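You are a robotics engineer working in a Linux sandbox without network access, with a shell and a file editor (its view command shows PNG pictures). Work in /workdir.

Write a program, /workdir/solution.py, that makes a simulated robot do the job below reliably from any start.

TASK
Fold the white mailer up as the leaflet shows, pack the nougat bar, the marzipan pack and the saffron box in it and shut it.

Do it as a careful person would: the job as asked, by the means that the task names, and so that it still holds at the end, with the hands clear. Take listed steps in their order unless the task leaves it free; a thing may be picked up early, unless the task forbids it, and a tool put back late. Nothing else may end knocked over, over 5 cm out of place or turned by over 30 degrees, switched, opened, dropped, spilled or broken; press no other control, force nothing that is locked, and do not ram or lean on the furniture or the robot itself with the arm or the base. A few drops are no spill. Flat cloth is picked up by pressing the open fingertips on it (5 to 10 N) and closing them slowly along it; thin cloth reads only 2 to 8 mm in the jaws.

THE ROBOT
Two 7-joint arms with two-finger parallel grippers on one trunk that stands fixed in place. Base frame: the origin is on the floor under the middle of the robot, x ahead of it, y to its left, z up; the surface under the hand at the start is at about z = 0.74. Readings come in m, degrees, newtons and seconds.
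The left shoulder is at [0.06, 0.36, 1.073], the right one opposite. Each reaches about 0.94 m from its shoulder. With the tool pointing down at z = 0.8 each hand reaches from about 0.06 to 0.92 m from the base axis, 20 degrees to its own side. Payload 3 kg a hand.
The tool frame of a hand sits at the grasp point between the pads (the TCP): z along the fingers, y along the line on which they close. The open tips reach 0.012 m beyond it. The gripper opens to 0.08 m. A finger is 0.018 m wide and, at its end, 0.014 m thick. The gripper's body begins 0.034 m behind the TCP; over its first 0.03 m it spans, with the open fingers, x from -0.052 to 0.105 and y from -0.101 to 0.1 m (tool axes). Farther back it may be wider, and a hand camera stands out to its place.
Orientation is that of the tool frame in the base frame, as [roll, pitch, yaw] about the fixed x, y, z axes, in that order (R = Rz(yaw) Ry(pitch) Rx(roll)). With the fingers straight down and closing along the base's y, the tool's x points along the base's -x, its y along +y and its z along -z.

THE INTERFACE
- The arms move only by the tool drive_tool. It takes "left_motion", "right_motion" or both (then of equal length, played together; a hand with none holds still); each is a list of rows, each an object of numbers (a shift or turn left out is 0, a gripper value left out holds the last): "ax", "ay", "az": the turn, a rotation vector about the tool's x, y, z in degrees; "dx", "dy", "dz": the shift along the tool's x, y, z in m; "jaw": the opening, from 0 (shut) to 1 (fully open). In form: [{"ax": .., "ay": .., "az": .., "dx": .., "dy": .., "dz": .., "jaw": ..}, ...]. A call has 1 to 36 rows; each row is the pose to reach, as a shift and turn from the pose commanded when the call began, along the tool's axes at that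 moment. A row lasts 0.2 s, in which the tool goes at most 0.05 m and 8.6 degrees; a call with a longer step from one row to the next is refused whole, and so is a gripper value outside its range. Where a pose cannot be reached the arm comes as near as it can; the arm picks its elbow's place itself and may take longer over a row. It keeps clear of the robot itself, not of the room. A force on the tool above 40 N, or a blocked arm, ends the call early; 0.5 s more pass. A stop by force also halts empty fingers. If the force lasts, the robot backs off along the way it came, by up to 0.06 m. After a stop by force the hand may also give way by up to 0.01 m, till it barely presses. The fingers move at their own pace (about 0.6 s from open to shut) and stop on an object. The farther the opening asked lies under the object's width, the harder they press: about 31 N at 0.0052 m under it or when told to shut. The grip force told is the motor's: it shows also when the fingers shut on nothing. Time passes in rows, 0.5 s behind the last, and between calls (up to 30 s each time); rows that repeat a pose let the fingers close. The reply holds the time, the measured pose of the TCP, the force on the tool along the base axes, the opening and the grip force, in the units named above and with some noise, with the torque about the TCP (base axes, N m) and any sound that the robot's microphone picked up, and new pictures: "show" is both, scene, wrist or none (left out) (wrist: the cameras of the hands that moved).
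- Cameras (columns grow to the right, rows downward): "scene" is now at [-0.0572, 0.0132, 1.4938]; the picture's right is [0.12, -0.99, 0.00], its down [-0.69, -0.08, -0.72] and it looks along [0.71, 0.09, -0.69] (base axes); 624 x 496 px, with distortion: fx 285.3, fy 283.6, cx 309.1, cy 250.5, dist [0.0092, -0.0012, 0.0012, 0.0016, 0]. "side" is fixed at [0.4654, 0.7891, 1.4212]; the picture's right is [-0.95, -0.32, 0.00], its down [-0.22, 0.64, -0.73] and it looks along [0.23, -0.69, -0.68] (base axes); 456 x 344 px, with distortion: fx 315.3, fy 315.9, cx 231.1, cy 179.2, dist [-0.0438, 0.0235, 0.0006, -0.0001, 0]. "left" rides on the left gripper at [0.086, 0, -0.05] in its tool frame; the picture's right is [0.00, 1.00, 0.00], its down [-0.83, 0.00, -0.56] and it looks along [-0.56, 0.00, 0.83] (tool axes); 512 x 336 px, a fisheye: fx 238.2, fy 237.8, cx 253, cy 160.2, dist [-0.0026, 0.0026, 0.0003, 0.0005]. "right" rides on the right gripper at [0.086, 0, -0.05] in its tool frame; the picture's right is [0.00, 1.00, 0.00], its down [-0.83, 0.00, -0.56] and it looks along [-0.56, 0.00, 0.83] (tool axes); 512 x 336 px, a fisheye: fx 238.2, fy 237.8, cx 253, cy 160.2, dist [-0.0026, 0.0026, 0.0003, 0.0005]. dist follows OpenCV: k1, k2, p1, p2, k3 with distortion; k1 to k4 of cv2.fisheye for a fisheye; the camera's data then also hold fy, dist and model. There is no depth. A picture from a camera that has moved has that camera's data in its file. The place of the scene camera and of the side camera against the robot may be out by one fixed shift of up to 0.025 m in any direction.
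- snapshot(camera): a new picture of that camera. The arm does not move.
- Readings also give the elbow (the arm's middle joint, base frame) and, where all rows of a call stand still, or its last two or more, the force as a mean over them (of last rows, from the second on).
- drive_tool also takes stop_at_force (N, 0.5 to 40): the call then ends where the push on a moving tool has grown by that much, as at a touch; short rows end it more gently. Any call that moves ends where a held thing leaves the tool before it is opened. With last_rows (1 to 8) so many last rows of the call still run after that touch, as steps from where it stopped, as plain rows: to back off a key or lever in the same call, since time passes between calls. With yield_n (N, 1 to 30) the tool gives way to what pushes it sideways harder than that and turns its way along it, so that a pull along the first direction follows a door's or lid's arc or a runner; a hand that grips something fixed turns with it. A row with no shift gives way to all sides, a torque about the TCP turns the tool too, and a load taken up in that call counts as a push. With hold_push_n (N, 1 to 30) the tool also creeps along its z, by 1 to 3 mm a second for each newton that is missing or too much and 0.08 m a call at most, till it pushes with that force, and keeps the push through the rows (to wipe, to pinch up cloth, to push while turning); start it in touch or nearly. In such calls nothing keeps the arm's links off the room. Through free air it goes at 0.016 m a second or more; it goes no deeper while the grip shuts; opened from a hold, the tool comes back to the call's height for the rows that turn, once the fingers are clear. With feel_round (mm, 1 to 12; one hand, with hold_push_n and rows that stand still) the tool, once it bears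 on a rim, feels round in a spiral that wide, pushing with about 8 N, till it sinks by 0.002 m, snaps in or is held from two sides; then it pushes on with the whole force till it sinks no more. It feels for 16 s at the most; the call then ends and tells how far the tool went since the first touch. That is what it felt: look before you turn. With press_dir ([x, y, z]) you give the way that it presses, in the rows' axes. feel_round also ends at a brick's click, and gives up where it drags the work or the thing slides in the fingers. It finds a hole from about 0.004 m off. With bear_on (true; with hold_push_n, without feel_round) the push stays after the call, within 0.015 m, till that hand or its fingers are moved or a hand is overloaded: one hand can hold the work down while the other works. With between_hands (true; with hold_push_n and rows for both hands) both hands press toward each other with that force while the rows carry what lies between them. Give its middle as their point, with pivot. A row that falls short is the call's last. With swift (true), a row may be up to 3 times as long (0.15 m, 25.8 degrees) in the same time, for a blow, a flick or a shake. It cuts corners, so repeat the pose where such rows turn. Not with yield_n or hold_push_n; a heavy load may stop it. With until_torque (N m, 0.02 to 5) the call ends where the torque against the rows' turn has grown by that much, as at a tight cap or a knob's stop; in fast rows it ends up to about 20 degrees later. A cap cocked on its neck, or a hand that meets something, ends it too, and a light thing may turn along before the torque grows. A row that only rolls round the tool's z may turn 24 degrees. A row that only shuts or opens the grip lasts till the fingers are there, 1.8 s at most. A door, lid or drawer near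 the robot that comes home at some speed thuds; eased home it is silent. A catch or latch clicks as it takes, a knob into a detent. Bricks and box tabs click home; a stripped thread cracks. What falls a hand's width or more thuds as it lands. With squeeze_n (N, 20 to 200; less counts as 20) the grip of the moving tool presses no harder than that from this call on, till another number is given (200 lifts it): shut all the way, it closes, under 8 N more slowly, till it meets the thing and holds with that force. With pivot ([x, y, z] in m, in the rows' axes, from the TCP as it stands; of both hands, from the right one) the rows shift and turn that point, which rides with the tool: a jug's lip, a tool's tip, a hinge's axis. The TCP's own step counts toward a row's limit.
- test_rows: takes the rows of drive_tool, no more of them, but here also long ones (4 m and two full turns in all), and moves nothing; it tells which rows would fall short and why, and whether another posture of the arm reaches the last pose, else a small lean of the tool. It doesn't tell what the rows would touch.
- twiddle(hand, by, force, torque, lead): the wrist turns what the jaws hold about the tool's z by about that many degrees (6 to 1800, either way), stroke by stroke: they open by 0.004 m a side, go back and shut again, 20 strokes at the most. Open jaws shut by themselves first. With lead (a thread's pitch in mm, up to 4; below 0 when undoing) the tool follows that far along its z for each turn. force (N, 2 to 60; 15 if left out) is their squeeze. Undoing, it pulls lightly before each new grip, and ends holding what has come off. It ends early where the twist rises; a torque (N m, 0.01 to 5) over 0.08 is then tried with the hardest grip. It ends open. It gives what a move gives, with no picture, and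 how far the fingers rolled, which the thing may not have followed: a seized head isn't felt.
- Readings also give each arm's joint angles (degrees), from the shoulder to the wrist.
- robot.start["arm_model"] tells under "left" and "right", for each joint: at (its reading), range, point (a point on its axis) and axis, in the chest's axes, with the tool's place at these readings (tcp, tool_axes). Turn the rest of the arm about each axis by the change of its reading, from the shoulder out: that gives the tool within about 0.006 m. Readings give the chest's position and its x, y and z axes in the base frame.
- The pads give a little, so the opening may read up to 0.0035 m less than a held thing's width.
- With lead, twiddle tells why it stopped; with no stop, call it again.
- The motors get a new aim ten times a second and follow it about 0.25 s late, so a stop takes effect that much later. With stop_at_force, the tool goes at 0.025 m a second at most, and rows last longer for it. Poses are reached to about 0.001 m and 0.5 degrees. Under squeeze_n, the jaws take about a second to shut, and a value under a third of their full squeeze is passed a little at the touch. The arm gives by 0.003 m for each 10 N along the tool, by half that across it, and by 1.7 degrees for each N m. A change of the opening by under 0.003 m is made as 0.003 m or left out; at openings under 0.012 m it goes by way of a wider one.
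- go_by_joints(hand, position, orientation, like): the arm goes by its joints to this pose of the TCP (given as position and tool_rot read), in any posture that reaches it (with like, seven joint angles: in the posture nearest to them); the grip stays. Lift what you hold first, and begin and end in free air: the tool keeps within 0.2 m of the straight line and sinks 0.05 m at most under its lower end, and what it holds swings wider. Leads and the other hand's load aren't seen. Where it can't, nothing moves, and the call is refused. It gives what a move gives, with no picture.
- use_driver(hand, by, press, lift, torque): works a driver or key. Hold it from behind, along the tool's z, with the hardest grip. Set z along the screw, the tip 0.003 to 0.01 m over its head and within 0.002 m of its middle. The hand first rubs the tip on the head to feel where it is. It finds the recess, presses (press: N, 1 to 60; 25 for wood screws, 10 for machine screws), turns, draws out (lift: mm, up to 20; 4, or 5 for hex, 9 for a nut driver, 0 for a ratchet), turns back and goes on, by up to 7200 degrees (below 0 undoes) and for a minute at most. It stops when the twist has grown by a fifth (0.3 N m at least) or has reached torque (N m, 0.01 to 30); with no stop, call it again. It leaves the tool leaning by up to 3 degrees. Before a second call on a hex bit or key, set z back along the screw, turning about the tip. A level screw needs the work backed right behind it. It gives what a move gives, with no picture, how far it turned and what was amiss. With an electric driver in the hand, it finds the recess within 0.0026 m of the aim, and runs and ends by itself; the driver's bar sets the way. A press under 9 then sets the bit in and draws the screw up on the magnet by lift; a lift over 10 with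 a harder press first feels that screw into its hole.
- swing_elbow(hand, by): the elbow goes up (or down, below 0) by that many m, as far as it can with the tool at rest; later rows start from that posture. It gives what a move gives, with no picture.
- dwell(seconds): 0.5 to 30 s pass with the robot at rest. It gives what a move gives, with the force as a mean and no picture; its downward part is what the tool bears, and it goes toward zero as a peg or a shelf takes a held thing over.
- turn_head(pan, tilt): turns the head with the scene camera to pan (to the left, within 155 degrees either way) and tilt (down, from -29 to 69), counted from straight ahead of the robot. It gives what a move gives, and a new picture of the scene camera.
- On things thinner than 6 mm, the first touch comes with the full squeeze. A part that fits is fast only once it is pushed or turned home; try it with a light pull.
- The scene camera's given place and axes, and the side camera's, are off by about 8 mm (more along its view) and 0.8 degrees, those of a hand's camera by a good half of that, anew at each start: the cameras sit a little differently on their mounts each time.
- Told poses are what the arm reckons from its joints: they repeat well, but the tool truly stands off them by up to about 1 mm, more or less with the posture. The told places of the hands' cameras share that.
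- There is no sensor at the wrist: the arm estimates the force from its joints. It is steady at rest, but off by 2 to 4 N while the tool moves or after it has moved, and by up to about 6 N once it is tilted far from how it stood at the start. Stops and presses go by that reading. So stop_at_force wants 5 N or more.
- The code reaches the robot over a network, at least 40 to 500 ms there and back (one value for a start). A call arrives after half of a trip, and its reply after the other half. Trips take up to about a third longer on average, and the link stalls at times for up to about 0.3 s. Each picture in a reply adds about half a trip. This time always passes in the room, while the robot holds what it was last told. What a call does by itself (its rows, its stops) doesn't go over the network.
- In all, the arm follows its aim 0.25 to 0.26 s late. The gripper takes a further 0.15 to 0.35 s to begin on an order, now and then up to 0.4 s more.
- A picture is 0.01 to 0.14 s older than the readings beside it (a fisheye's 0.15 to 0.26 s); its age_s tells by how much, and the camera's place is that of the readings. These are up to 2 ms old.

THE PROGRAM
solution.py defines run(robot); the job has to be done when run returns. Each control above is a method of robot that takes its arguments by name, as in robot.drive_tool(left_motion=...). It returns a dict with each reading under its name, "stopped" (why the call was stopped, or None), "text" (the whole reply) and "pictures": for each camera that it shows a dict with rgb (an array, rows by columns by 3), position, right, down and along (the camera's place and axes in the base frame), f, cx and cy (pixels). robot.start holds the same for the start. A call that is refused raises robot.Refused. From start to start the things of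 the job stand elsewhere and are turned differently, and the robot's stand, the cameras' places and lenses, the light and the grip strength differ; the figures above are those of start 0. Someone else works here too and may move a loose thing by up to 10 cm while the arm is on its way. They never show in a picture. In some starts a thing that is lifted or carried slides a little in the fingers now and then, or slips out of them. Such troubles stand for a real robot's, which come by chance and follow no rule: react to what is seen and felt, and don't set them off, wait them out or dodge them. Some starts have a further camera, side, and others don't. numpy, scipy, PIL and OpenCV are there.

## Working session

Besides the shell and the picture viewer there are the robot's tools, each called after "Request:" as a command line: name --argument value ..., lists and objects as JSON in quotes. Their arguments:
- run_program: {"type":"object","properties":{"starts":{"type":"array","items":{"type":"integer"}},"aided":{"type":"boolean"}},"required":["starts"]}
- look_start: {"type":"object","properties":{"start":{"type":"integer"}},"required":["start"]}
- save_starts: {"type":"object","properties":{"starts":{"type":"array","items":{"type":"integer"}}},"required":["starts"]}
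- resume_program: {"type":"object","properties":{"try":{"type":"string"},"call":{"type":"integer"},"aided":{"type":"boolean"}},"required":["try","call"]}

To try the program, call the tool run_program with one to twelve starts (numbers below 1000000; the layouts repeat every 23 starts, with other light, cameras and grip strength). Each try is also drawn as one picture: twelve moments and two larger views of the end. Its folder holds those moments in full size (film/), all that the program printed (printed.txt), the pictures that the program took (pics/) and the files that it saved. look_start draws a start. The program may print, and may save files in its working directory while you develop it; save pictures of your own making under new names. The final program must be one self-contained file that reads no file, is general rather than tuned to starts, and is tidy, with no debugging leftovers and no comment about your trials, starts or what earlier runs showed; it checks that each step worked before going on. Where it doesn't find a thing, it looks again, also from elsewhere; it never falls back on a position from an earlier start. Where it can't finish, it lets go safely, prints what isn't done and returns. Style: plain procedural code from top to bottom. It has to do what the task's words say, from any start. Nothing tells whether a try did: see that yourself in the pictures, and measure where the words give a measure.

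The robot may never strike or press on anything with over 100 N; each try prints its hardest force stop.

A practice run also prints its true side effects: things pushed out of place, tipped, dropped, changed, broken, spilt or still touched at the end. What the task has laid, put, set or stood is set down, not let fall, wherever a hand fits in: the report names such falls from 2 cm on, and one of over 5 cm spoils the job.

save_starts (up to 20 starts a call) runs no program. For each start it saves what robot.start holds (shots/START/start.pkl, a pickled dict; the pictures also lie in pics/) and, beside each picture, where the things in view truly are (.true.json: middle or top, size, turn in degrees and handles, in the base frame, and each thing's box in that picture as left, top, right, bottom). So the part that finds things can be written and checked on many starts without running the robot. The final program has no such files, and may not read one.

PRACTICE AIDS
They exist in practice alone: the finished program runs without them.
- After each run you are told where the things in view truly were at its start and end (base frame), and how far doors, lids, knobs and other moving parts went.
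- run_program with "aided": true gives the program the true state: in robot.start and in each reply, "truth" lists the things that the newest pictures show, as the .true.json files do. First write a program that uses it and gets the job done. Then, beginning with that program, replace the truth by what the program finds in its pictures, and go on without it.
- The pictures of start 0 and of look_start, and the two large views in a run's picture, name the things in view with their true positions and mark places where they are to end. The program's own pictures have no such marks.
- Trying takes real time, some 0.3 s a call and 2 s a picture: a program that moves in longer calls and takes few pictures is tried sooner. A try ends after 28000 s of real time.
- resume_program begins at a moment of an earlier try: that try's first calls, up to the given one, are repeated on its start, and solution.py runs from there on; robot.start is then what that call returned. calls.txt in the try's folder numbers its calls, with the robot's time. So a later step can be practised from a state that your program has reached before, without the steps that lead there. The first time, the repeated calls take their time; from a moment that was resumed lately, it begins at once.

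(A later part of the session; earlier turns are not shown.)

Request:
run_program --starts '[2,14,8,10]' --aided true

```text
start 2: the program ran to its end; ended at 660 s after 353 calls; force stops 0; side effects: none; picture: runs/096_start2/film.png
truly, at the start (base frame, m): white mailer middle [0.589, 0.194, 0.741], turned -89.0 degrees; nougat bar middle [0.673, -0.262, 0.754], turned -85.0 degrees; white mailer inside top [0.593, 0.194, 0.743], turned -89.0 degrees; marzipan pack middle [0.588, -0.269, 0.755], turned -85.0 degrees; saffron box middle [0.503, -0.277, 0.754], turned -85.0 degrees; goods tray middle [0.588, -0.269, 0.746], turned -85.0 degrees; white mailer front wall middle [0.5, 0.192, 0.741], turned to 0.0 degrees (shut 90.0, open 0.0); white mailer right outer wall middle [0.592, 0.062, 0.741], turned to -0.0 degrees (shut 90.0, open 0.0); white mailer right front ear middle [0.503, 0.072, 0.741], turned to -0.0 degrees (shut 90.0, open 0.0); white mailer back wall middle [0.68, 0.196, 0.741], turned to -0.0 degrees (shut 90.0, open 0.0); white mailer right wall top middle [0.593, 0.026, 0.741], turned to 0.0 degrees (shut 90.0, open 0.0); white mailer right back ear middle [0.681, 0.076, 0.741], turned to 0.0 degrees (shut 90.0, open 0.0); white mailer left outer wall middle [0.587, 0.326, 0.741], turned to -0.0 degrees (shut 90.0, open 0.0); white mailer left front ear middle [0.498, 0.313, 0.741], turned to -0.0 degrees (shut 90.0, open 0.0); white mailer right inner wall middle [0.594, -0.011, 0.741], turned to 0.0 degrees (shut 90.0, open 0.0); white mailer left back ear middle [0.676, 0.316, 0.741], turned to 0.0 degrees (shut 90.0, open 0.0)
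truly, at the end (base frame, m): white mailer middle [0.576, 0.101, 0.741], turned -91.0 degrees; nougat bar middle [0.582, 0.101, 0.769], turned -92.0 degrees; white mailer inside top [0.58, 0.101, 0.743], turned -91.0 degrees; marzipan pack middle [0.575, 0.136, 0.752], turned 179.0 degrees; saffron box middle [0.582, 0.063, 0.751], turned 179.0 degrees; white mailer lid middle [0.577, 0.101, 0.807], turned to 90.9 degrees (shut 90.0, open 0.0); white mailer right wall top middle [0.575, 0.006, 0.808], turned to 91.5 degrees (shut 90.0, open 0.0); white mailer front wall middle [0.519, 0.102, 0.775], turned to 89.3 degrees (shut 90.0, open 0.0); white mailer tuck flap middle [0.522, 0.102, 0.775], turned to 88.7 degrees (shut 90.0, open 0.0); white mailer right lid wing middle [0.576, 0.014, 0.782], turned to 89.1 degrees (shut 90.0, open 0.0); white mailer right front ear middle [0.543, 0.007, 0.774], turned to 89.5 degrees (shut 90.0, open 0.0); white mailer right inner wall middle [0.575, 0.01, 0.775], turned to 87.9 degrees (shut 90.0, open 0.0); white mailer right outer wall middle [0.575, 0.003, 0.775], turned to 89.6 degrees (shut 90.0, open 0.0); white mailer left wall top middle [0.578, 0.197, 0.808], turned to 91.0 degrees (shut 90.0, open 0.0); white mailer right back ear middle [0.606, 0.006, 0.773], turned to 89.5 degrees (shut 90.0, open 0.0); white mailer back wall middle [0.632, 0.101, 0.775], turned to 91.1 degrees (shut 90.0, open 0.0)
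truly, parts that move: white mailer front wall turns from 90 (shut) to 0 (open) degrees: 0 at the start, 0 to 151.3 on the way, 89.3 at the end; white mailer right outer wall turns from 90 (shut) to 0 (open) degrees: -0 at the start, -0 to 90.4 on the way, 89.6 at the end; white mailer right front ear turns from 90 (shut) to 0 (open) degrees: -0 at the start, -34.6 to 171.8 on the way, 89.5 at the end; white mailer back wall turns from 90 (shut) to 0 (open) degrees: -0 at the start, -0 to 92 on the way, 91.1 at the end; white mailer right wall top turns from 90 (shut) to 0 (open) degrees: 0 at the start, 0 to 98.3 on the way, 91.5 at the end; white mailer right back ear turns from 90 (shut) to 0 (open) degrees: 0 at the start, 0 to 172 on the way, 89.5 at the end; white mailer left outer wall turns from 90 (shut) to 0 (open) degrees: -0 at the start, -0 to 90.4 on the way, 89.6 at the end; white mailer left front ear turns from 90 (shut) to 0 (open) degrees: -0 at the start, -34.6 to 160.5 on the way, 89.5 at the end

start 14: the program ran to its end; ended at 21 s after 17 calls; force stops 0; side effects: none; picture: runs/096_start14/film.png
truly, at the start (base frame, m): white mailer middle [0.574, 0.238, 0.741], turned 25.0 degrees; nougat bar middle [0.481, -0.03, 0.754], turned -10.0 degrees; white mailer inside top [0.573, 0.242, 0.743], turned 25.0 degrees; marzipan pack middle [0.466, -0.114, 0.755], turned -10.0 degrees; saffron box middle [0.452, -0.198, 0.754], turned -10.0 degrees; white mailer right back ear middle [0.646, 0.369, 0.741], turned to 0.0 degrees (shut 90.0, open 0.0); white mailer back wall middle [0.536, 0.32, 0.741], turned to -0.0 degrees (shut 90.0, open 0.0); white mailer right outer wall middle [0.694, 0.294, 0.741], turned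 to -0.0 degrees (shut 90.0, open 0.0); white mailer right lid wing middle [0.601, 0.447, 0.741], turned to 0.0 degrees (shut 90.0, open 0.0); white mailer right wall top middle [0.727, 0.31, 0.741], turned to 0.0 degrees (shut 90.0, open 0.0); white mailer lid middle [0.499, 0.4, 0.741], turned to -0.0 degrees (shut 90.0, open 0.0); white mailer right inner wall middle [0.76, 0.325, 0.741], turned to 0.0 degrees (shut 90.0, open 0.0); white mailer right front ear middle [0.72, 0.209, 0.741], turned to -0.0 degrees (shut 90.0, open 0.0); white mailer front wall middle [0.612, 0.157, 0.741], turned to 0.0 degrees (shut 90.0, open 0.0); white mailer left back ear middle [0.428, 0.268, 0.741], turned to 0.0 degrees (shut 90.0, open 0.0); goods tray middle [0.466, -0.114, 0.746], turned -10.0 degrees
truly, at the end (base frame, m): white mailer middle [0.574, 0.238, 0.741], turned 25.0 degrees; nougat bar middle [0.481, -0.03, 0.754], turned -10.0 degrees; white mailer inside top [0.573, 0.242, 0.743], turned 25.0 degrees; marzipan pack middle [0.466, -0.114, 0.755], turned -10.0 degrees; saffron box middle [0.452, -0.198, 0.754], turned -10.0 degrees; white mailer front wall middle [0.612, 0.157, 0.741], turned to 0.0 degrees (shut 90.0, open 0.0); white mailer left front ear middle [0.503, 0.107, 0.741], turned to -0.0 degrees (shut 90.0, open 0.0); white mailer left outer wall middle [0.455, 0.183, 0.741], turned to -0.0 degrees (shut 90.0, open 0.0); white mailer lid middle [0.499, 0.4, 0.741], turned to -0.0 degrees (shut 90.0, open 0.0); white mailer left lid wing middle [0.398, 0.353, 0.741], turned to 0.0 degrees (shut 90.0, open 0.0); white mailer back wall middle [0.536, 0.32, 0.741], turned to -0.0 degrees (shut 90.0, open 0.0); white mailer right front ear middle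 [0.72, 0.209, 0.741], turned to -0.0 degrees (shut 90.0, open 0.0); white mailer left wall top middle [0.421, 0.167, 0.741], turned to 0.0 degrees (shut 90.0, open 0.0); white mailer tuck flap middle [0.463, 0.477, 0.741], turned to -0.0 degrees (shut 90.0, open 0.0); white mailer left back ear middle [0.428, 0.268, 0.741], turned to 0.0 degrees (shut 90.0, open 0.0); white mailer left inner wall middle [0.388, 0.152, 0.741], turned to 0.0 degrees (shut 90.0, open 0.0)
truly, parts that move: white mailer right back ear turns from 90 (shut) to 0 (open) degrees: 0 at the start, 0 to 0 on the way, 0 at the end; white mailer back wall turns from 90 (shut) to 0 (open) degrees: -0 at the start, -0 to -0 on the way, -0 at the end; white mailer right outer wall turns from 90 (shut) to 0 (open) degrees: -0 at the start, -0 to -0 on the way, -0 at the end; white mailer right lid wing turns from 90 (shut) to 0 (open) degrees: 0 at the start, 0 to 0 on the way, 0 at the end; white mailer right wall top turns from 90 (shut) to 0 (open) degrees: 0 at the start, 0 to 0 on the way, 0 at the end; white mailer lid turns from 90 (shut) to 0 (open) degrees: -0 at the start, -0 to -0 on the way, -0 at the end; white mailer right inner wall turns from 90 (shut) to 0 (open) degrees: 0 at the start, 0 to 0 on the way, 0 at the end; white mailer right front ear turns from 90 (shut) to 0 (open) degrees: -0 at the start, -0 to -0 on the way, -0 at the end

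start 8: the program ran to its end; ended at 701 s after 372 calls; force stops 0; side effects: none; picture: runs/096_start8/film.png
truly, at the start (base frame, m): white mailer middle [0.541, 0.176, 0.741], turned 0.0 degrees; nougat bar middle [0.647, -0.013, 0.754], turned 1.0 degrees; white mailer inside top [0.542, 0.18, 0.743], turned 0.0 degrees; marzipan pack middle [0.648, -0.098, 0.755], turned 1.0 degrees; saffron box middle [0.65, -0.183, 0.754], turned 1.0 degrees; white mailer left back ear middle [0.422, 0.265, 0.741], turned to 0.0 degrees (shut 90.0, open 0.0); white mailer left lid wing middle [0.431, 0.355, 0.741], turned to 0.0 degrees (shut 90.0, open 0.0); white mailer back wall middle [0.542, 0.266, 0.741], turned to -0.0 degrees (shut 90.0, open 0.0); white mailer lid middle [0.543, 0.354, 0.741], turned to -0.0 degrees (shut 90.0, open 0.0); white mailer left outer wall middle [0.409, 0.177, 0.741], turned to -0.0 degrees (shut 90.0, open 0.0); white mailer left wall top middle [0.373, 0.177, 0.741], turned to -0.0 degrees (shut 90.0, open 0.0); white mailer left inner wall middle [0.336, 0.177, 0.741], turned to -0.0 degrees (shut 90.0, open 0.0); white mailer tuck flap middle [0.543, 0.439, 0.741], turned to -0.0 degrees (shut 90.0, open 0.0); white mailer left front ear middle [0.421, 0.088, 0.741], turned to -0.0 degrees (shut 90.0, open 0.0); white mailer right back ear middle [0.662, 0.264, 0.741], turned to 0.0 degrees (shut 90.0, open 0.0); white mailer front wall middle [0.541, 0.086, 0.741], turned to 0.0 degrees (shut 90.0, open 0.0)
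truly, at the end (base frame, m): white mailer middle [0.534, 0.182, 0.741], turned -80.0 degrees; nougat bar middle [0.544, 0.18, 0.769], turned 100.0 degrees; white mailer inside top [0.538, 0.183, 0.743], turned -80.0 degrees; marzipan pack middle [0.531, 0.214, 0.752], turned 11.0 degrees; saffron box middle [0.547, 0.143, 0.751], turned 10.0 degrees; white mailer lid middle [0.535, 0.182, 0.807], turned to 90.9 degrees (shut 90.0, open 0.0); white mailer left wall top middle [0.517, 0.276, 0.808], turned to 90.6 degrees (shut 90.0, open 0.0); white mailer front wall middle [0.478, 0.172, 0.775], turned to 89.2 degrees (shut 90.0, open 0.0); white mailer tuck flap middle [0.481, 0.173, 0.775], turned to 88.8 degrees (shut 90.0, open 0.0); white mailer left lid wing middle [0.52, 0.269, 0.782], turned to 89.1 degrees (shut 90.0, open 0.0); white mailer left front ear middle [0.486, 0.27, 0.774], turned to 89.5 degrees (shut 90.0, open 0.0); white mailer left inner wall middle [0.518, 0.272, 0.775], turned to 88.8 degrees (shut 90.0, open 0.0); white mailer left outer wall middle [0.517, 0.279, 0.775], turned to 89.6 degrees (shut 90.0, open 0.0); white mailer right wall top middle [0.552, 0.089, 0.808], turned to 91.5 degrees (shut 90.0, open 0.0); white mailer left back ear middle [0.547, 0.282, 0.773], turned to 89.5 degrees (shut 90.0, open 0.0); white mailer back wall middle [0.589, 0.192, 0.775], turned to 91.1 degrees (shut 90.0, open 0.0)
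truly, parts that move: white mailer left back ear turns from 90 (shut) to 0 (open) degrees: 0 at the start, 0 to 122.3 on the way, 89.5 at the end; white mailer left lid wing turns from 90 (shut) to 0 (open) degrees: 0 at the start, -1 to 90.2 on the way, 89.1 at the end; white mailer back wall turns from 90 (shut) to 0 (open) degrees: -0 at the start, -0 to 92.4 on the way, 91.1 at the end; white mailer lid turns from 90 (shut) to 0 (open) degrees: -0 at the start, -89.6 to 90.9 on the way, 90.9 at the end; white mailer left outer wall turns from 90 (shut) to 0 (open) degrees: -0 at the start, -0 to 90.4 on the way, 89.6 at the end; white mailer left wall top turns from 90 (shut) to 0 (open) degrees: -0 at the start, -0 to 97.9 on the way, 90.6 at the end; white mailer left inner wall turns from 90 (shut) to 0 (open) degrees: -0 at the start, -0 to 109.7 on the way, 88.8 at the end; white mailer tuck flap turns from 90 (shut) to 0 (open) degrees: -0 at the start, -0.2 to 152.8 on the way, 88.8 at the end

start 10: the program ran to its end; ended at 288 s after 130 calls; force stops 0; side effects: parcel flap is still touched; picture: runs/096_start10/film.png
truly, at the start (base frame, m): white mailer middle [0.677, 0.221, 0.741], turned -47.0 degrees; nougat bar middle [0.84, -0.095, 0.754], turned -40.0 degrees; white mailer inside top [0.68, 0.224, 0.743], turned -47.0 degrees; marzipan pack middle [0.785, -0.16, 0.755], turned -40.0 degrees; saffron box middle [0.73, -0.224, 0.754], turned -40.0 degrees; white mailer left outer wall middle [0.587, 0.318, 0.741], turned to -0.0 degrees (shut 90.0, open 0.0); white mailer left wall top middle [0.562, 0.345, 0.741], turned to -0.0 degrees (shut 90.0, open 0.0); white mailer left inner wall middle [0.538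, 0.371, 0.741], turned to 0.0 degrees (shut 90.0, open 0.0); white mailer left back ear middle [0.661, 0.369, 0.741], turned to 0.0 degrees (shut 90.0, open 0.0); white mailer left front ear middle [0.531, 0.249, 0.741], turned to -0.0 degrees (shut 90.0, open 0.0); white mailer back wall middle [0.743, 0.282, 0.741], turned to -0.0 degrees (shut 90.0, open 0.0); white mailer left lid wing middle [0.732, 0.424, 0.741], turned to 0.0 degrees (shut 90.0, open 0.0); white mailer front wall middle [0.611, 0.16, 0.741], turned to 0.0 degrees (shut 90.0, open 0.0); white mailer lid middle [0.808, 0.342, 0.741], turned to -0.0 degrees (shut 90.0, open 0.0); goods tray middle [0.785, -0.16, 0.746], turned -40.0 degrees; white mailer right back ear middle [0.824, 0.193, 0.741], turned to 0.0 degrees (shut 90.0, open 0.0)
truly, at the end (base frame, m): white mailer middle [0.65, 0.098, 0.744], turned -15.0 degrees; nougat bar middle [0.84, -0.095, 0.754], turned -40.0 degrees; white mailer inside top [0.651, 0.101, 0.745], turned -15.0 degrees; marzipan pack middle [0.785, -0.16, 0.755], turned -40.0 degrees; saffron box middle [0.73, -0.225, 0.754], turned -40.0 degrees; white mailer left back ear middle [0.553, 0.16, 0.777], turned to 53.3 degrees (shut 90.0, open 0.0); white mailer left front ear middle [0.547, 0.09, 0.776], turned to 83.4 degrees (shut 90.0, open 0.0); white mailer tuck flap middle [0.672, 0.177, 0.949], turned to 2.0 degrees (shut 90.0, open 0.0); white mailer left outer wall middle [0.523, 0.132, 0.744], turned to -0.3 degrees (shut 90.0, open 0.0); white mailer left wall top middle [0.487, 0.141, 0.744], turned to -0.0 degrees (shut 90.0, open 0.0); white mailer left lid wing middle [0.56, 0.19, 0.866], turned to 0.3 degrees (shut 90.0, open 0.0); white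 mailer lid middle [0.668, 0.161, 0.866], turned to -15.0 degrees (shut 90.0, open 0.0); white mailer left inner wall middle [0.452, 0.151, 0.743], turned to 0.0 degrees (shut 90.0, open 0.0); white mailer back wall middle [0.665, 0.151, 0.779], turned to 90.5 degrees (shut 90.0, open 0.0); white mailer front wall middle [0.635, 0.041, 0.775], turned to 88.2 degrees (shut 90.0, open 0.0); white mailer right lid wing middle [0.776, 0.132, 0.866], turned to 0.1 degrees (shut 90.0, open 0.0)
truly, parts that move: white mailer left outer wall turns from 90 (shut) to 0 (open) degrees: -0 at the start, -0.8 to 0.5 on the way, -0.3 at the end; white mailer left wall top turns from 90 (shut) to 0 (open) degrees: -0 at the start, -0 to -0 on the way, -0 at the end; white mailer left inner wall turns from 90 (shut) to 0 (open) degrees: 0 at the start, 0 to 0 on the way, 0 at the end; white mailer left back ear turns from 90 (shut) to 0 (open) degrees: 0 at the start, 0 to 119.3 on the way, 53.3 at the end; white mailer left front ear turns from 90 (shut) to 0 (open) degrees: -0 at the start, -37.9 to 162 on the way, 83.4 at the end; white mailer back wall turns from 90 (shut) to 0 (open) degrees: -0 at the start, -0 to 92.7 on the way, 90.5 at the end; white mailer left lid wing turns from 90 (shut) to 0 (open) degrees: 0 at the start, -0.6 to 1.8 on the way, 0.3 at the end; white mailer front wall turns from 90 (shut) to 0 (open) degrees: 0 at the start, 0 to 152.4 on the way, 88.2 at the end
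```

```bash
cd /workdir; ls -d runs/096* 2>/dev/null || ls | head -80; W=220 ./lg 096_start14; W=220 ./lg 096_start10
```

```text
runs/096_start10
runs/096_start14
runs/096_start2
runs/096_start8
== 096_start14
9 survey [574 238] 25 err [-0.7  0.4] -0.0 [ 2.1 -0.9 -5.3 -0.   0.4 -0.3] [ 1.2 -1.3  8.8 -0.   0.  -0.5]
9 plan 0 1 -40 [0.  0.6 0.8]
13 take_blank ok 252/272 was [-1  0] -0 err [-0.8  0.9] -0.0    
14 TROUBLE in take_blank left hand out of reach, approached as far as the arm can: row 1 (row 1: joint 2, 7 at its end (1 is at the shoulder); short by 0.023 m and 1.0 degrees)
17 end l[-35 164 166] F[0 3 0] w0 r[ -41 -104  101] F[0 1 2] w60 box [ 1 -1  0] [0 0 0] | 
== 096_start10
9 survey [677 221] -47 err [ 0.5 -0.5] -0.2 [2.3 0.6 9.9 0.1 0.1 0.3] [ 5.4  0.7  4.4  0.5  0.  -0.4]
9 plan 0 1 -70 [-0.4  0.4  0.8]
13 take_blank ok 264/265 was [ 0 -1] -0 err [-1.4  0.7] -0.2    
29 slide [558 116] -20
36 fold_front ok 283/306 was [  1 -15] 2 err [0.1 0.1] -0.4 tilt [-11   0] est 11  FW=48 
46 fold_front ok 131/138 was [-2 -6] -1 err [-0.2  0.1] -0.0 tilt [-5  0] est 4  FW=84 
53 fold_front ok 128/138 was [-1 -1] -0 err [-1.2 -1. ] -0.2 tilt [-4  0] est 5  FW=88 
62 fold_back ok 198/237 was [-2  0] -0 err [-1.   0.4] -0.6   FW=90 
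72 slide [608 114] -85
77 fold_left_ears ok 141/163 was [0 0] -1 err [-0.3  0.2] -0.5   FW=90 
87 ears_in ok 123/145 was [-1  0] -1 err [0.7 0.8] -0.1   FW=90 lFE=84 lBE=61(-4) 
88 slide [649 102] -15
92 prebend_left ok 261/286 was [0 1] -0 err [-0.4 -0.1] -0.4   FW=90 lBE=61(-3) 
97 take_flap ok 147/184 was [ 3 -1] -0 err [ 2.5 -0.4] -0.2 tilt [0 3] est 0  FW=90 L=-37(+3) rO=3(-3) 
105 close_left_side ok 95/152 was [2 0] 1 err [-3.   1.2] 0.5 tilt [2 1] est 0  BW=69(+7) L=-26 lO=0(+4) 
127 TROUBLE in close_left_side the tabs of the left wall did not click in
130 end l[ 50  79 211] F[0 2 0] w3 r[-95  -5  29] F[-1  1 -2] w24 box [ 8 -5  2] [2 0 1] | FW=88 L=-15 TF=2 lFE=83 lBE=53
```

```bash
cd /workdir; wc -l lib.py see.py plan.py steps.py close.py job.py dev.py; cat lib.py
```

```text
  281 lib.py
  249 see.py
  127 plan.py
  476 steps.py
  345 close.py
   39 job.py
  109 dev.py
 1626 total
"""Fold the mailer, pack the three goods and shut it. Lengths are in mm, angles in degrees."""
import re
from itertools import product

import numpy as np
import cv2
from scipy import ndimage
from scipy.spatial.transform import Rotation

TABLE = 740.0
TIP = 12.0
X, Y, Z = np.eye(3)
CELL = 5.0
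GRID = np.stack(np.broadcast_arrays(*np.mgrid[150:1150:CELL, -750:900:CELL], TABLE), -1)
TRAY = (-0.3, -0.21)
S = {}


class Trouble(Exception):
    """A step did not go as planned."""


# ---------------------------------------------------------------- geometry

def sin(a):
    return np.sin(np.radians(a))


def cos(a):
    return np.cos(np.radians(a))


def shift(x, y=0.0, z=0.0):
    T = np.eye(4)
    T[:3, 3] = x if np.ndim(x) else (x, y, z)
    return T


def turn(axis, angle, about=(0, 0, 0)):
    x, y, z = axis
    K = np.array([[0, -z, y], [z, 0, -x], [-y, x, 0]], float)
    T = np.eye(4)
    T[:3, :3] += sin(angle) * K + (1 - cos(angle)) * K @ K
    T[:3, 3] = about - T[:3, :3] @ about
    return T


def inv(T):
    return np.linalg.inv(T)


def apply(T, points):
    return np.asarray(points, float) @ T[:3, :3].T + T[:3, 3]


def rotvec(T):
    return Rotation.from_matrix(T[:3, :3]).as_rotvec(degrees=True)


def from_rotvec(vector, place=(0, 0, 0)):
    T = shift(np.array(place, float))
    T[:3, :3] = Rotation.from_rotvec(vector, degrees=True).as_matrix()
    return T


def between(A, B, t):
    D = inv(A) @ B
    return A @ from_rotvec(rotvec(D) * t, D[:3, 3] * t)


def heading(T):
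    return np.degrees(np.arctan2(T[1, 0], T[0, 0]))


def level(place, yaw):
    """A frame that lies on the table."""
    return shift(place[0], place[1], TABLE) @ turn(Z, yaw)


def apart(A, B):
    """The greatest distance between the corners of the box's floor at two places."""
    return np.linalg.norm(apply(A - B, [(u, v, 0) for u in (-98, 98) for v in (-56, 56)]), axis=1).max()


def above(pose, height):
    return shift(0, 0, height) @ pose


def tool(place, camera, lean=0.0, toward=0.0, contact=(0, 0, 0)):
    """Pose of the fingertips, pointing down.

    camera is the azimuth of the camera's side; the hand leans toward another azimuth.
    contact is the point of the fingers (tool axes, from the tips) that comes to place.
    """
    lean_axis = (-sin(toward), cos(toward), 0)
    return (shift(np.array(place, float)) @ turn(lean_axis, lean) @ turn(Z, camera) @ turn(X, 180)
            @ shift(-np.array(contact, float)))


def mirrored(side, pose):
    """A pose that is meant for the box's right side, for that side."""
    return np.diag([side, 1, 1, 1]) @ pose @ np.diag([1, side, 1, 1])


# ---------------------------------------------------------------- the blank
# Flat coordinates: x to the right, y toward the lid, z up, origin under the middle of the floor.
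# Each panel: parent, a point of its hinge, the hinge's axis, outline. The floor may rock on its back edge.

CARD = 3.0
PANELS = {
    'floor': (None, (0, 56.5), -X, [(-98.2, -56.5), (98.2, -56.5), (98.2, 56.5), (-98.2, 56.5)]),
    'front': ('floor', (0, -56.5), -X, [(-94.8, -56.5), (-94.8, -123.5), (-10, -123.5), (-7, -116.5), (0, -113.5),
                                        (7, -116.5), (10, -123.5), (94.8, -123.5), (94.8, -56.5)]),
    'back': ('floor', (0, 56.5), X, [(-94.8, 56.5), (94.8, 56.5), (94.8, 123.5), (-94.8, 123.5)]),
    'lid': ('back', (0, 123.5), X, [(-87, 123.5), (87, 123.5), (87, 233), (-87, 233)]),
    'flap': ('lid', (0, 233), X, [(-82.5, 233), (82.5, 233), (82.5, 276), (80, 285), (73.5, 291.5), (64.5, 294),
                                  (-64.5, 294), (-73.5, 291.5), (-80, 285), (-82.5, 276)]),
}
for side in (-1, 1):
    for name, parent, hinge, outline in (
            ('front ear', 'front', 94.8, [(94.8, -59.5), (94.8, -121), (123, -120), (147, -106), (147, -59.5)]),
            ('back ear', 'back', 94.8, [(94.8, 59.5), (147, 59.5), (147, 106), (123, 120), (94.8, 121)]),
            ('outer', 'floor', 98.2, [(98.2, -58), (165.3, -58), (165.3, 58), (98.2, 58)]),
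            ('top', ('outer', side), 165.3, [(165.3, -54), (172, -54), (172, 54), (165.3, 54)]),
            ('inner', ('top', side), 172, [(172, -54), (236, -51), (236, 51), (172, 54)]),
            ('wing', 'lid', 87, [(87, 125), (100, 127), (115, 136), (130, 150), (145, 172), (145, 206), (87, 226)])):
        PANELS[name, side] = (parent, (side * hinge, 0), -side * Y, [(side * x, y) for x, y in outline][::side])
FLAT = dict.fromkeys(PANELS, 0.0)


def crease(name, angle):
    """The motion of a panel that folds by angle, in flat coordinates."""
    _, hinge, axis, _ = PANELS[name]
    return turn(axis, angle, (hinge[0], hinge[1], CARD / 2))


def panel_frames(box, angles):
    frames = {}
    for name, (parent, *_) in PANELS.items():
        frames[name] = frames.get(parent, box) @ crease(name, angles.get(name, 0))
    return frames


# ---------------------------------------------------------------- moving

HANDS = {-1: 'left', 1: 'right'}
SHOULDERS = {'left': np.array([60, 360, 1073.0]), 'right': np.array([60, -360, 1073.0])}


def measured(hand):
    reply = S['reply']
    T = shift(np.array(reply[hand + '_position']) * 1000)
    T[:3, :3] = Rotation.from_euler('xyz', reply[hand + '_tool_rot'], degrees=True).as_matrix()
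    return T @ shift(0, 0, TIP)


def opening(hand):
    return S['reply'][hand + '_grip_width'] * 1000


def row(start, goal, jaw):
    D = shift(0, 0, TIP) @ inv(start) @ goal @ shift(0, 0, -TIP)
    values = dict(zip(('dx', 'dy', 'dz', 'ax', 'ay', 'az'), map(float, np.r_[D[:3, 3] / 1000, rotvec(D)])))
    if jaw is not None:
        values['jaw'] = float(np.clip(jaw / 80, 0, 1))
    return values


def move(paths, jaw=None, step=40.0, twist=8.0, watch=False, **options):
    """Take the fingertips of one or both hands through their poses.

    True if it ended early: at a touch (with stop_at_force) or at the loss of the held thing (with watch).
    """
    paths = {hand: path if isinstance(path, list) else [path] for hand, path in paths.items()}
    poses = {hand: [S[hand]] for hand in paths}
    for k in range(max(map(len, paths.values()))):
        legs = {hand: (poses[hand][-1], path[min(k, len(path) - 1)]) for hand, path in paths.items()}
        count = int(np.ceil(max(max(np.linalg.norm(B[:3, 3] - A[:3, 3]) / step,
                                    np.linalg.norm(rotvec(inv(A) @ B)) / twist, 0.5) for A, B in legs.values())))
        for hand, (A, B) in legs.items():
            poses[hand] += [between(A, B, (i + 1) / count) for i in range(count)]
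    done = 1
    while done < len(poses[hand]):
        part = {hand: poses[hand][done:done + 36] for hand in poses}
        rows = {hand + '_motion': [row(S[hand], T, (jaw or {}).get(hand)) for T in part[hand]] for hand in part}
        reply = S['reply'] = S['robot'].drive_tool(**rows, **options)
        stop = reply['stopped'] or ''
        short = [line for line in reply['text'].split('\n') if 'out of reach' in line]
        for name in HANDS.values():
            if name + ' hand' in stop or (name in part and (stop or short)):
                S[name] = measured(name)
            elif name in part:
                S[name] = part[name][-1]
        if 'left the tool' in stop and not watch:
            done += int(re.search(r'row (\d+)', stop)[1]) - 1
        elif short and any(np.linalg.norm(S[name][:3, 3] - part[name][-1][:3, 3]) > 12 for name in part):
            raise Trouble(short[0])
        elif stop and not ('left the tool' in stop or 'stop_at_force' in options):
            raise Trouble(stop)
        elif stop:
            return True
        else:
            done += 36
    return False


def work(paths, **options):
    """Like move, with the poses in the box's frame."""
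    return move({hand: list(S['box'] @ np.reshape(path, (-1, 4, 4))) for hand, path in paths.items()}, **options)


def local(hand):
    """The pose that the hand was sent to, in the box's frame."""
    return inv(S['box']) @ S[hand]


def grip(hand, width, **options):
    move({hand: [S[hand]] * 2}, jaw={hand: width}, **options)


def holds_card(hand):
    return 1.2 < opening(hand) < 6


def back_off(hand, distance):
    move({hand: S[hand] @ shift(0, 0, -distance)})


def let_go(hand, distance):
    grip(hand, 30)
    back_off(hand, distance)


def swing(goals, height=None, **options):
    """Move through free air, each wrist turning the way round that its range allows; at that height, if given."""
    paths = {}
    for hand, goal in goals.items():
        start, end = [T if height is None else above(T, max(TABLE + height - T[2, 3], 0)) for T in (S[hand], goal)]
        limit = -80 if hand == 'left' else 80
        angle = (heading(end) - limit) % 360 - (heading(start) - limit) % 360
        turned = turn(Z, angle, start[:3, 3]) @ start
        between_poses = [(t, between(turned, end, t)) for t in (1 / 3, 2 / 3, 1)]
        paths[hand] = [start] + [turn(Z, angle * (t - 1), T[:3, 3]) @ T for t, T in between_poses] + [goal]
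    move(paths, **options)
    S.update({hand: measured(hand) for hand in goals})


def travel(hand, goal):
    """Go through free air by the joints, ending with the elbow up."""
    tcp = goal @ shift(0, 0, -TIP)
    S['reply'] = S['robot'].go_by_joints(
        hand=hand, position=(tcp[:3, 3] / 1000).tolist(), like=[0, 15, 0, 120, 0, 55, 0],
        orientation=Rotation.from_matrix(tcp[:3, :3]).as_euler('xyz', degrees=True).tolist())
    S[hand] = measured(hand)


def park(hand):
    side = 1 if hand == 'right' else -1
    swing({hand: tool((520, -side * max(400 - side * S['box'][1, 3], 330), TABLE + 280), 180)}, 220)


def bear_on(hand, force):
    """Press straight down from just above, and keep pressing until the hand next moves."""
    move({hand: [S[hand]] * 12}, hold_push_n=force, bear_on=True, press_dir=(-S[hand][2, :3]).tolist())
    S[hand] = measured(hand)


def lift_off(hand, height):
    move({hand: above(S[hand], height)})
    S[hand] = measured(hand)


def legs(a, b, step):
    a, b = np.array(a, float), np.array(b, float)
    count = int(np.abs(b - a).max() // step) + 1
    return [a + (b - a) * (i + 1) / count for i in range(count)]


def route(stages, step):
    """Values that lead from each stage to the next in small steps."""
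    return [values for a, b in zip(stages, stages[1:]) for values in legs(a, b, step)]
```

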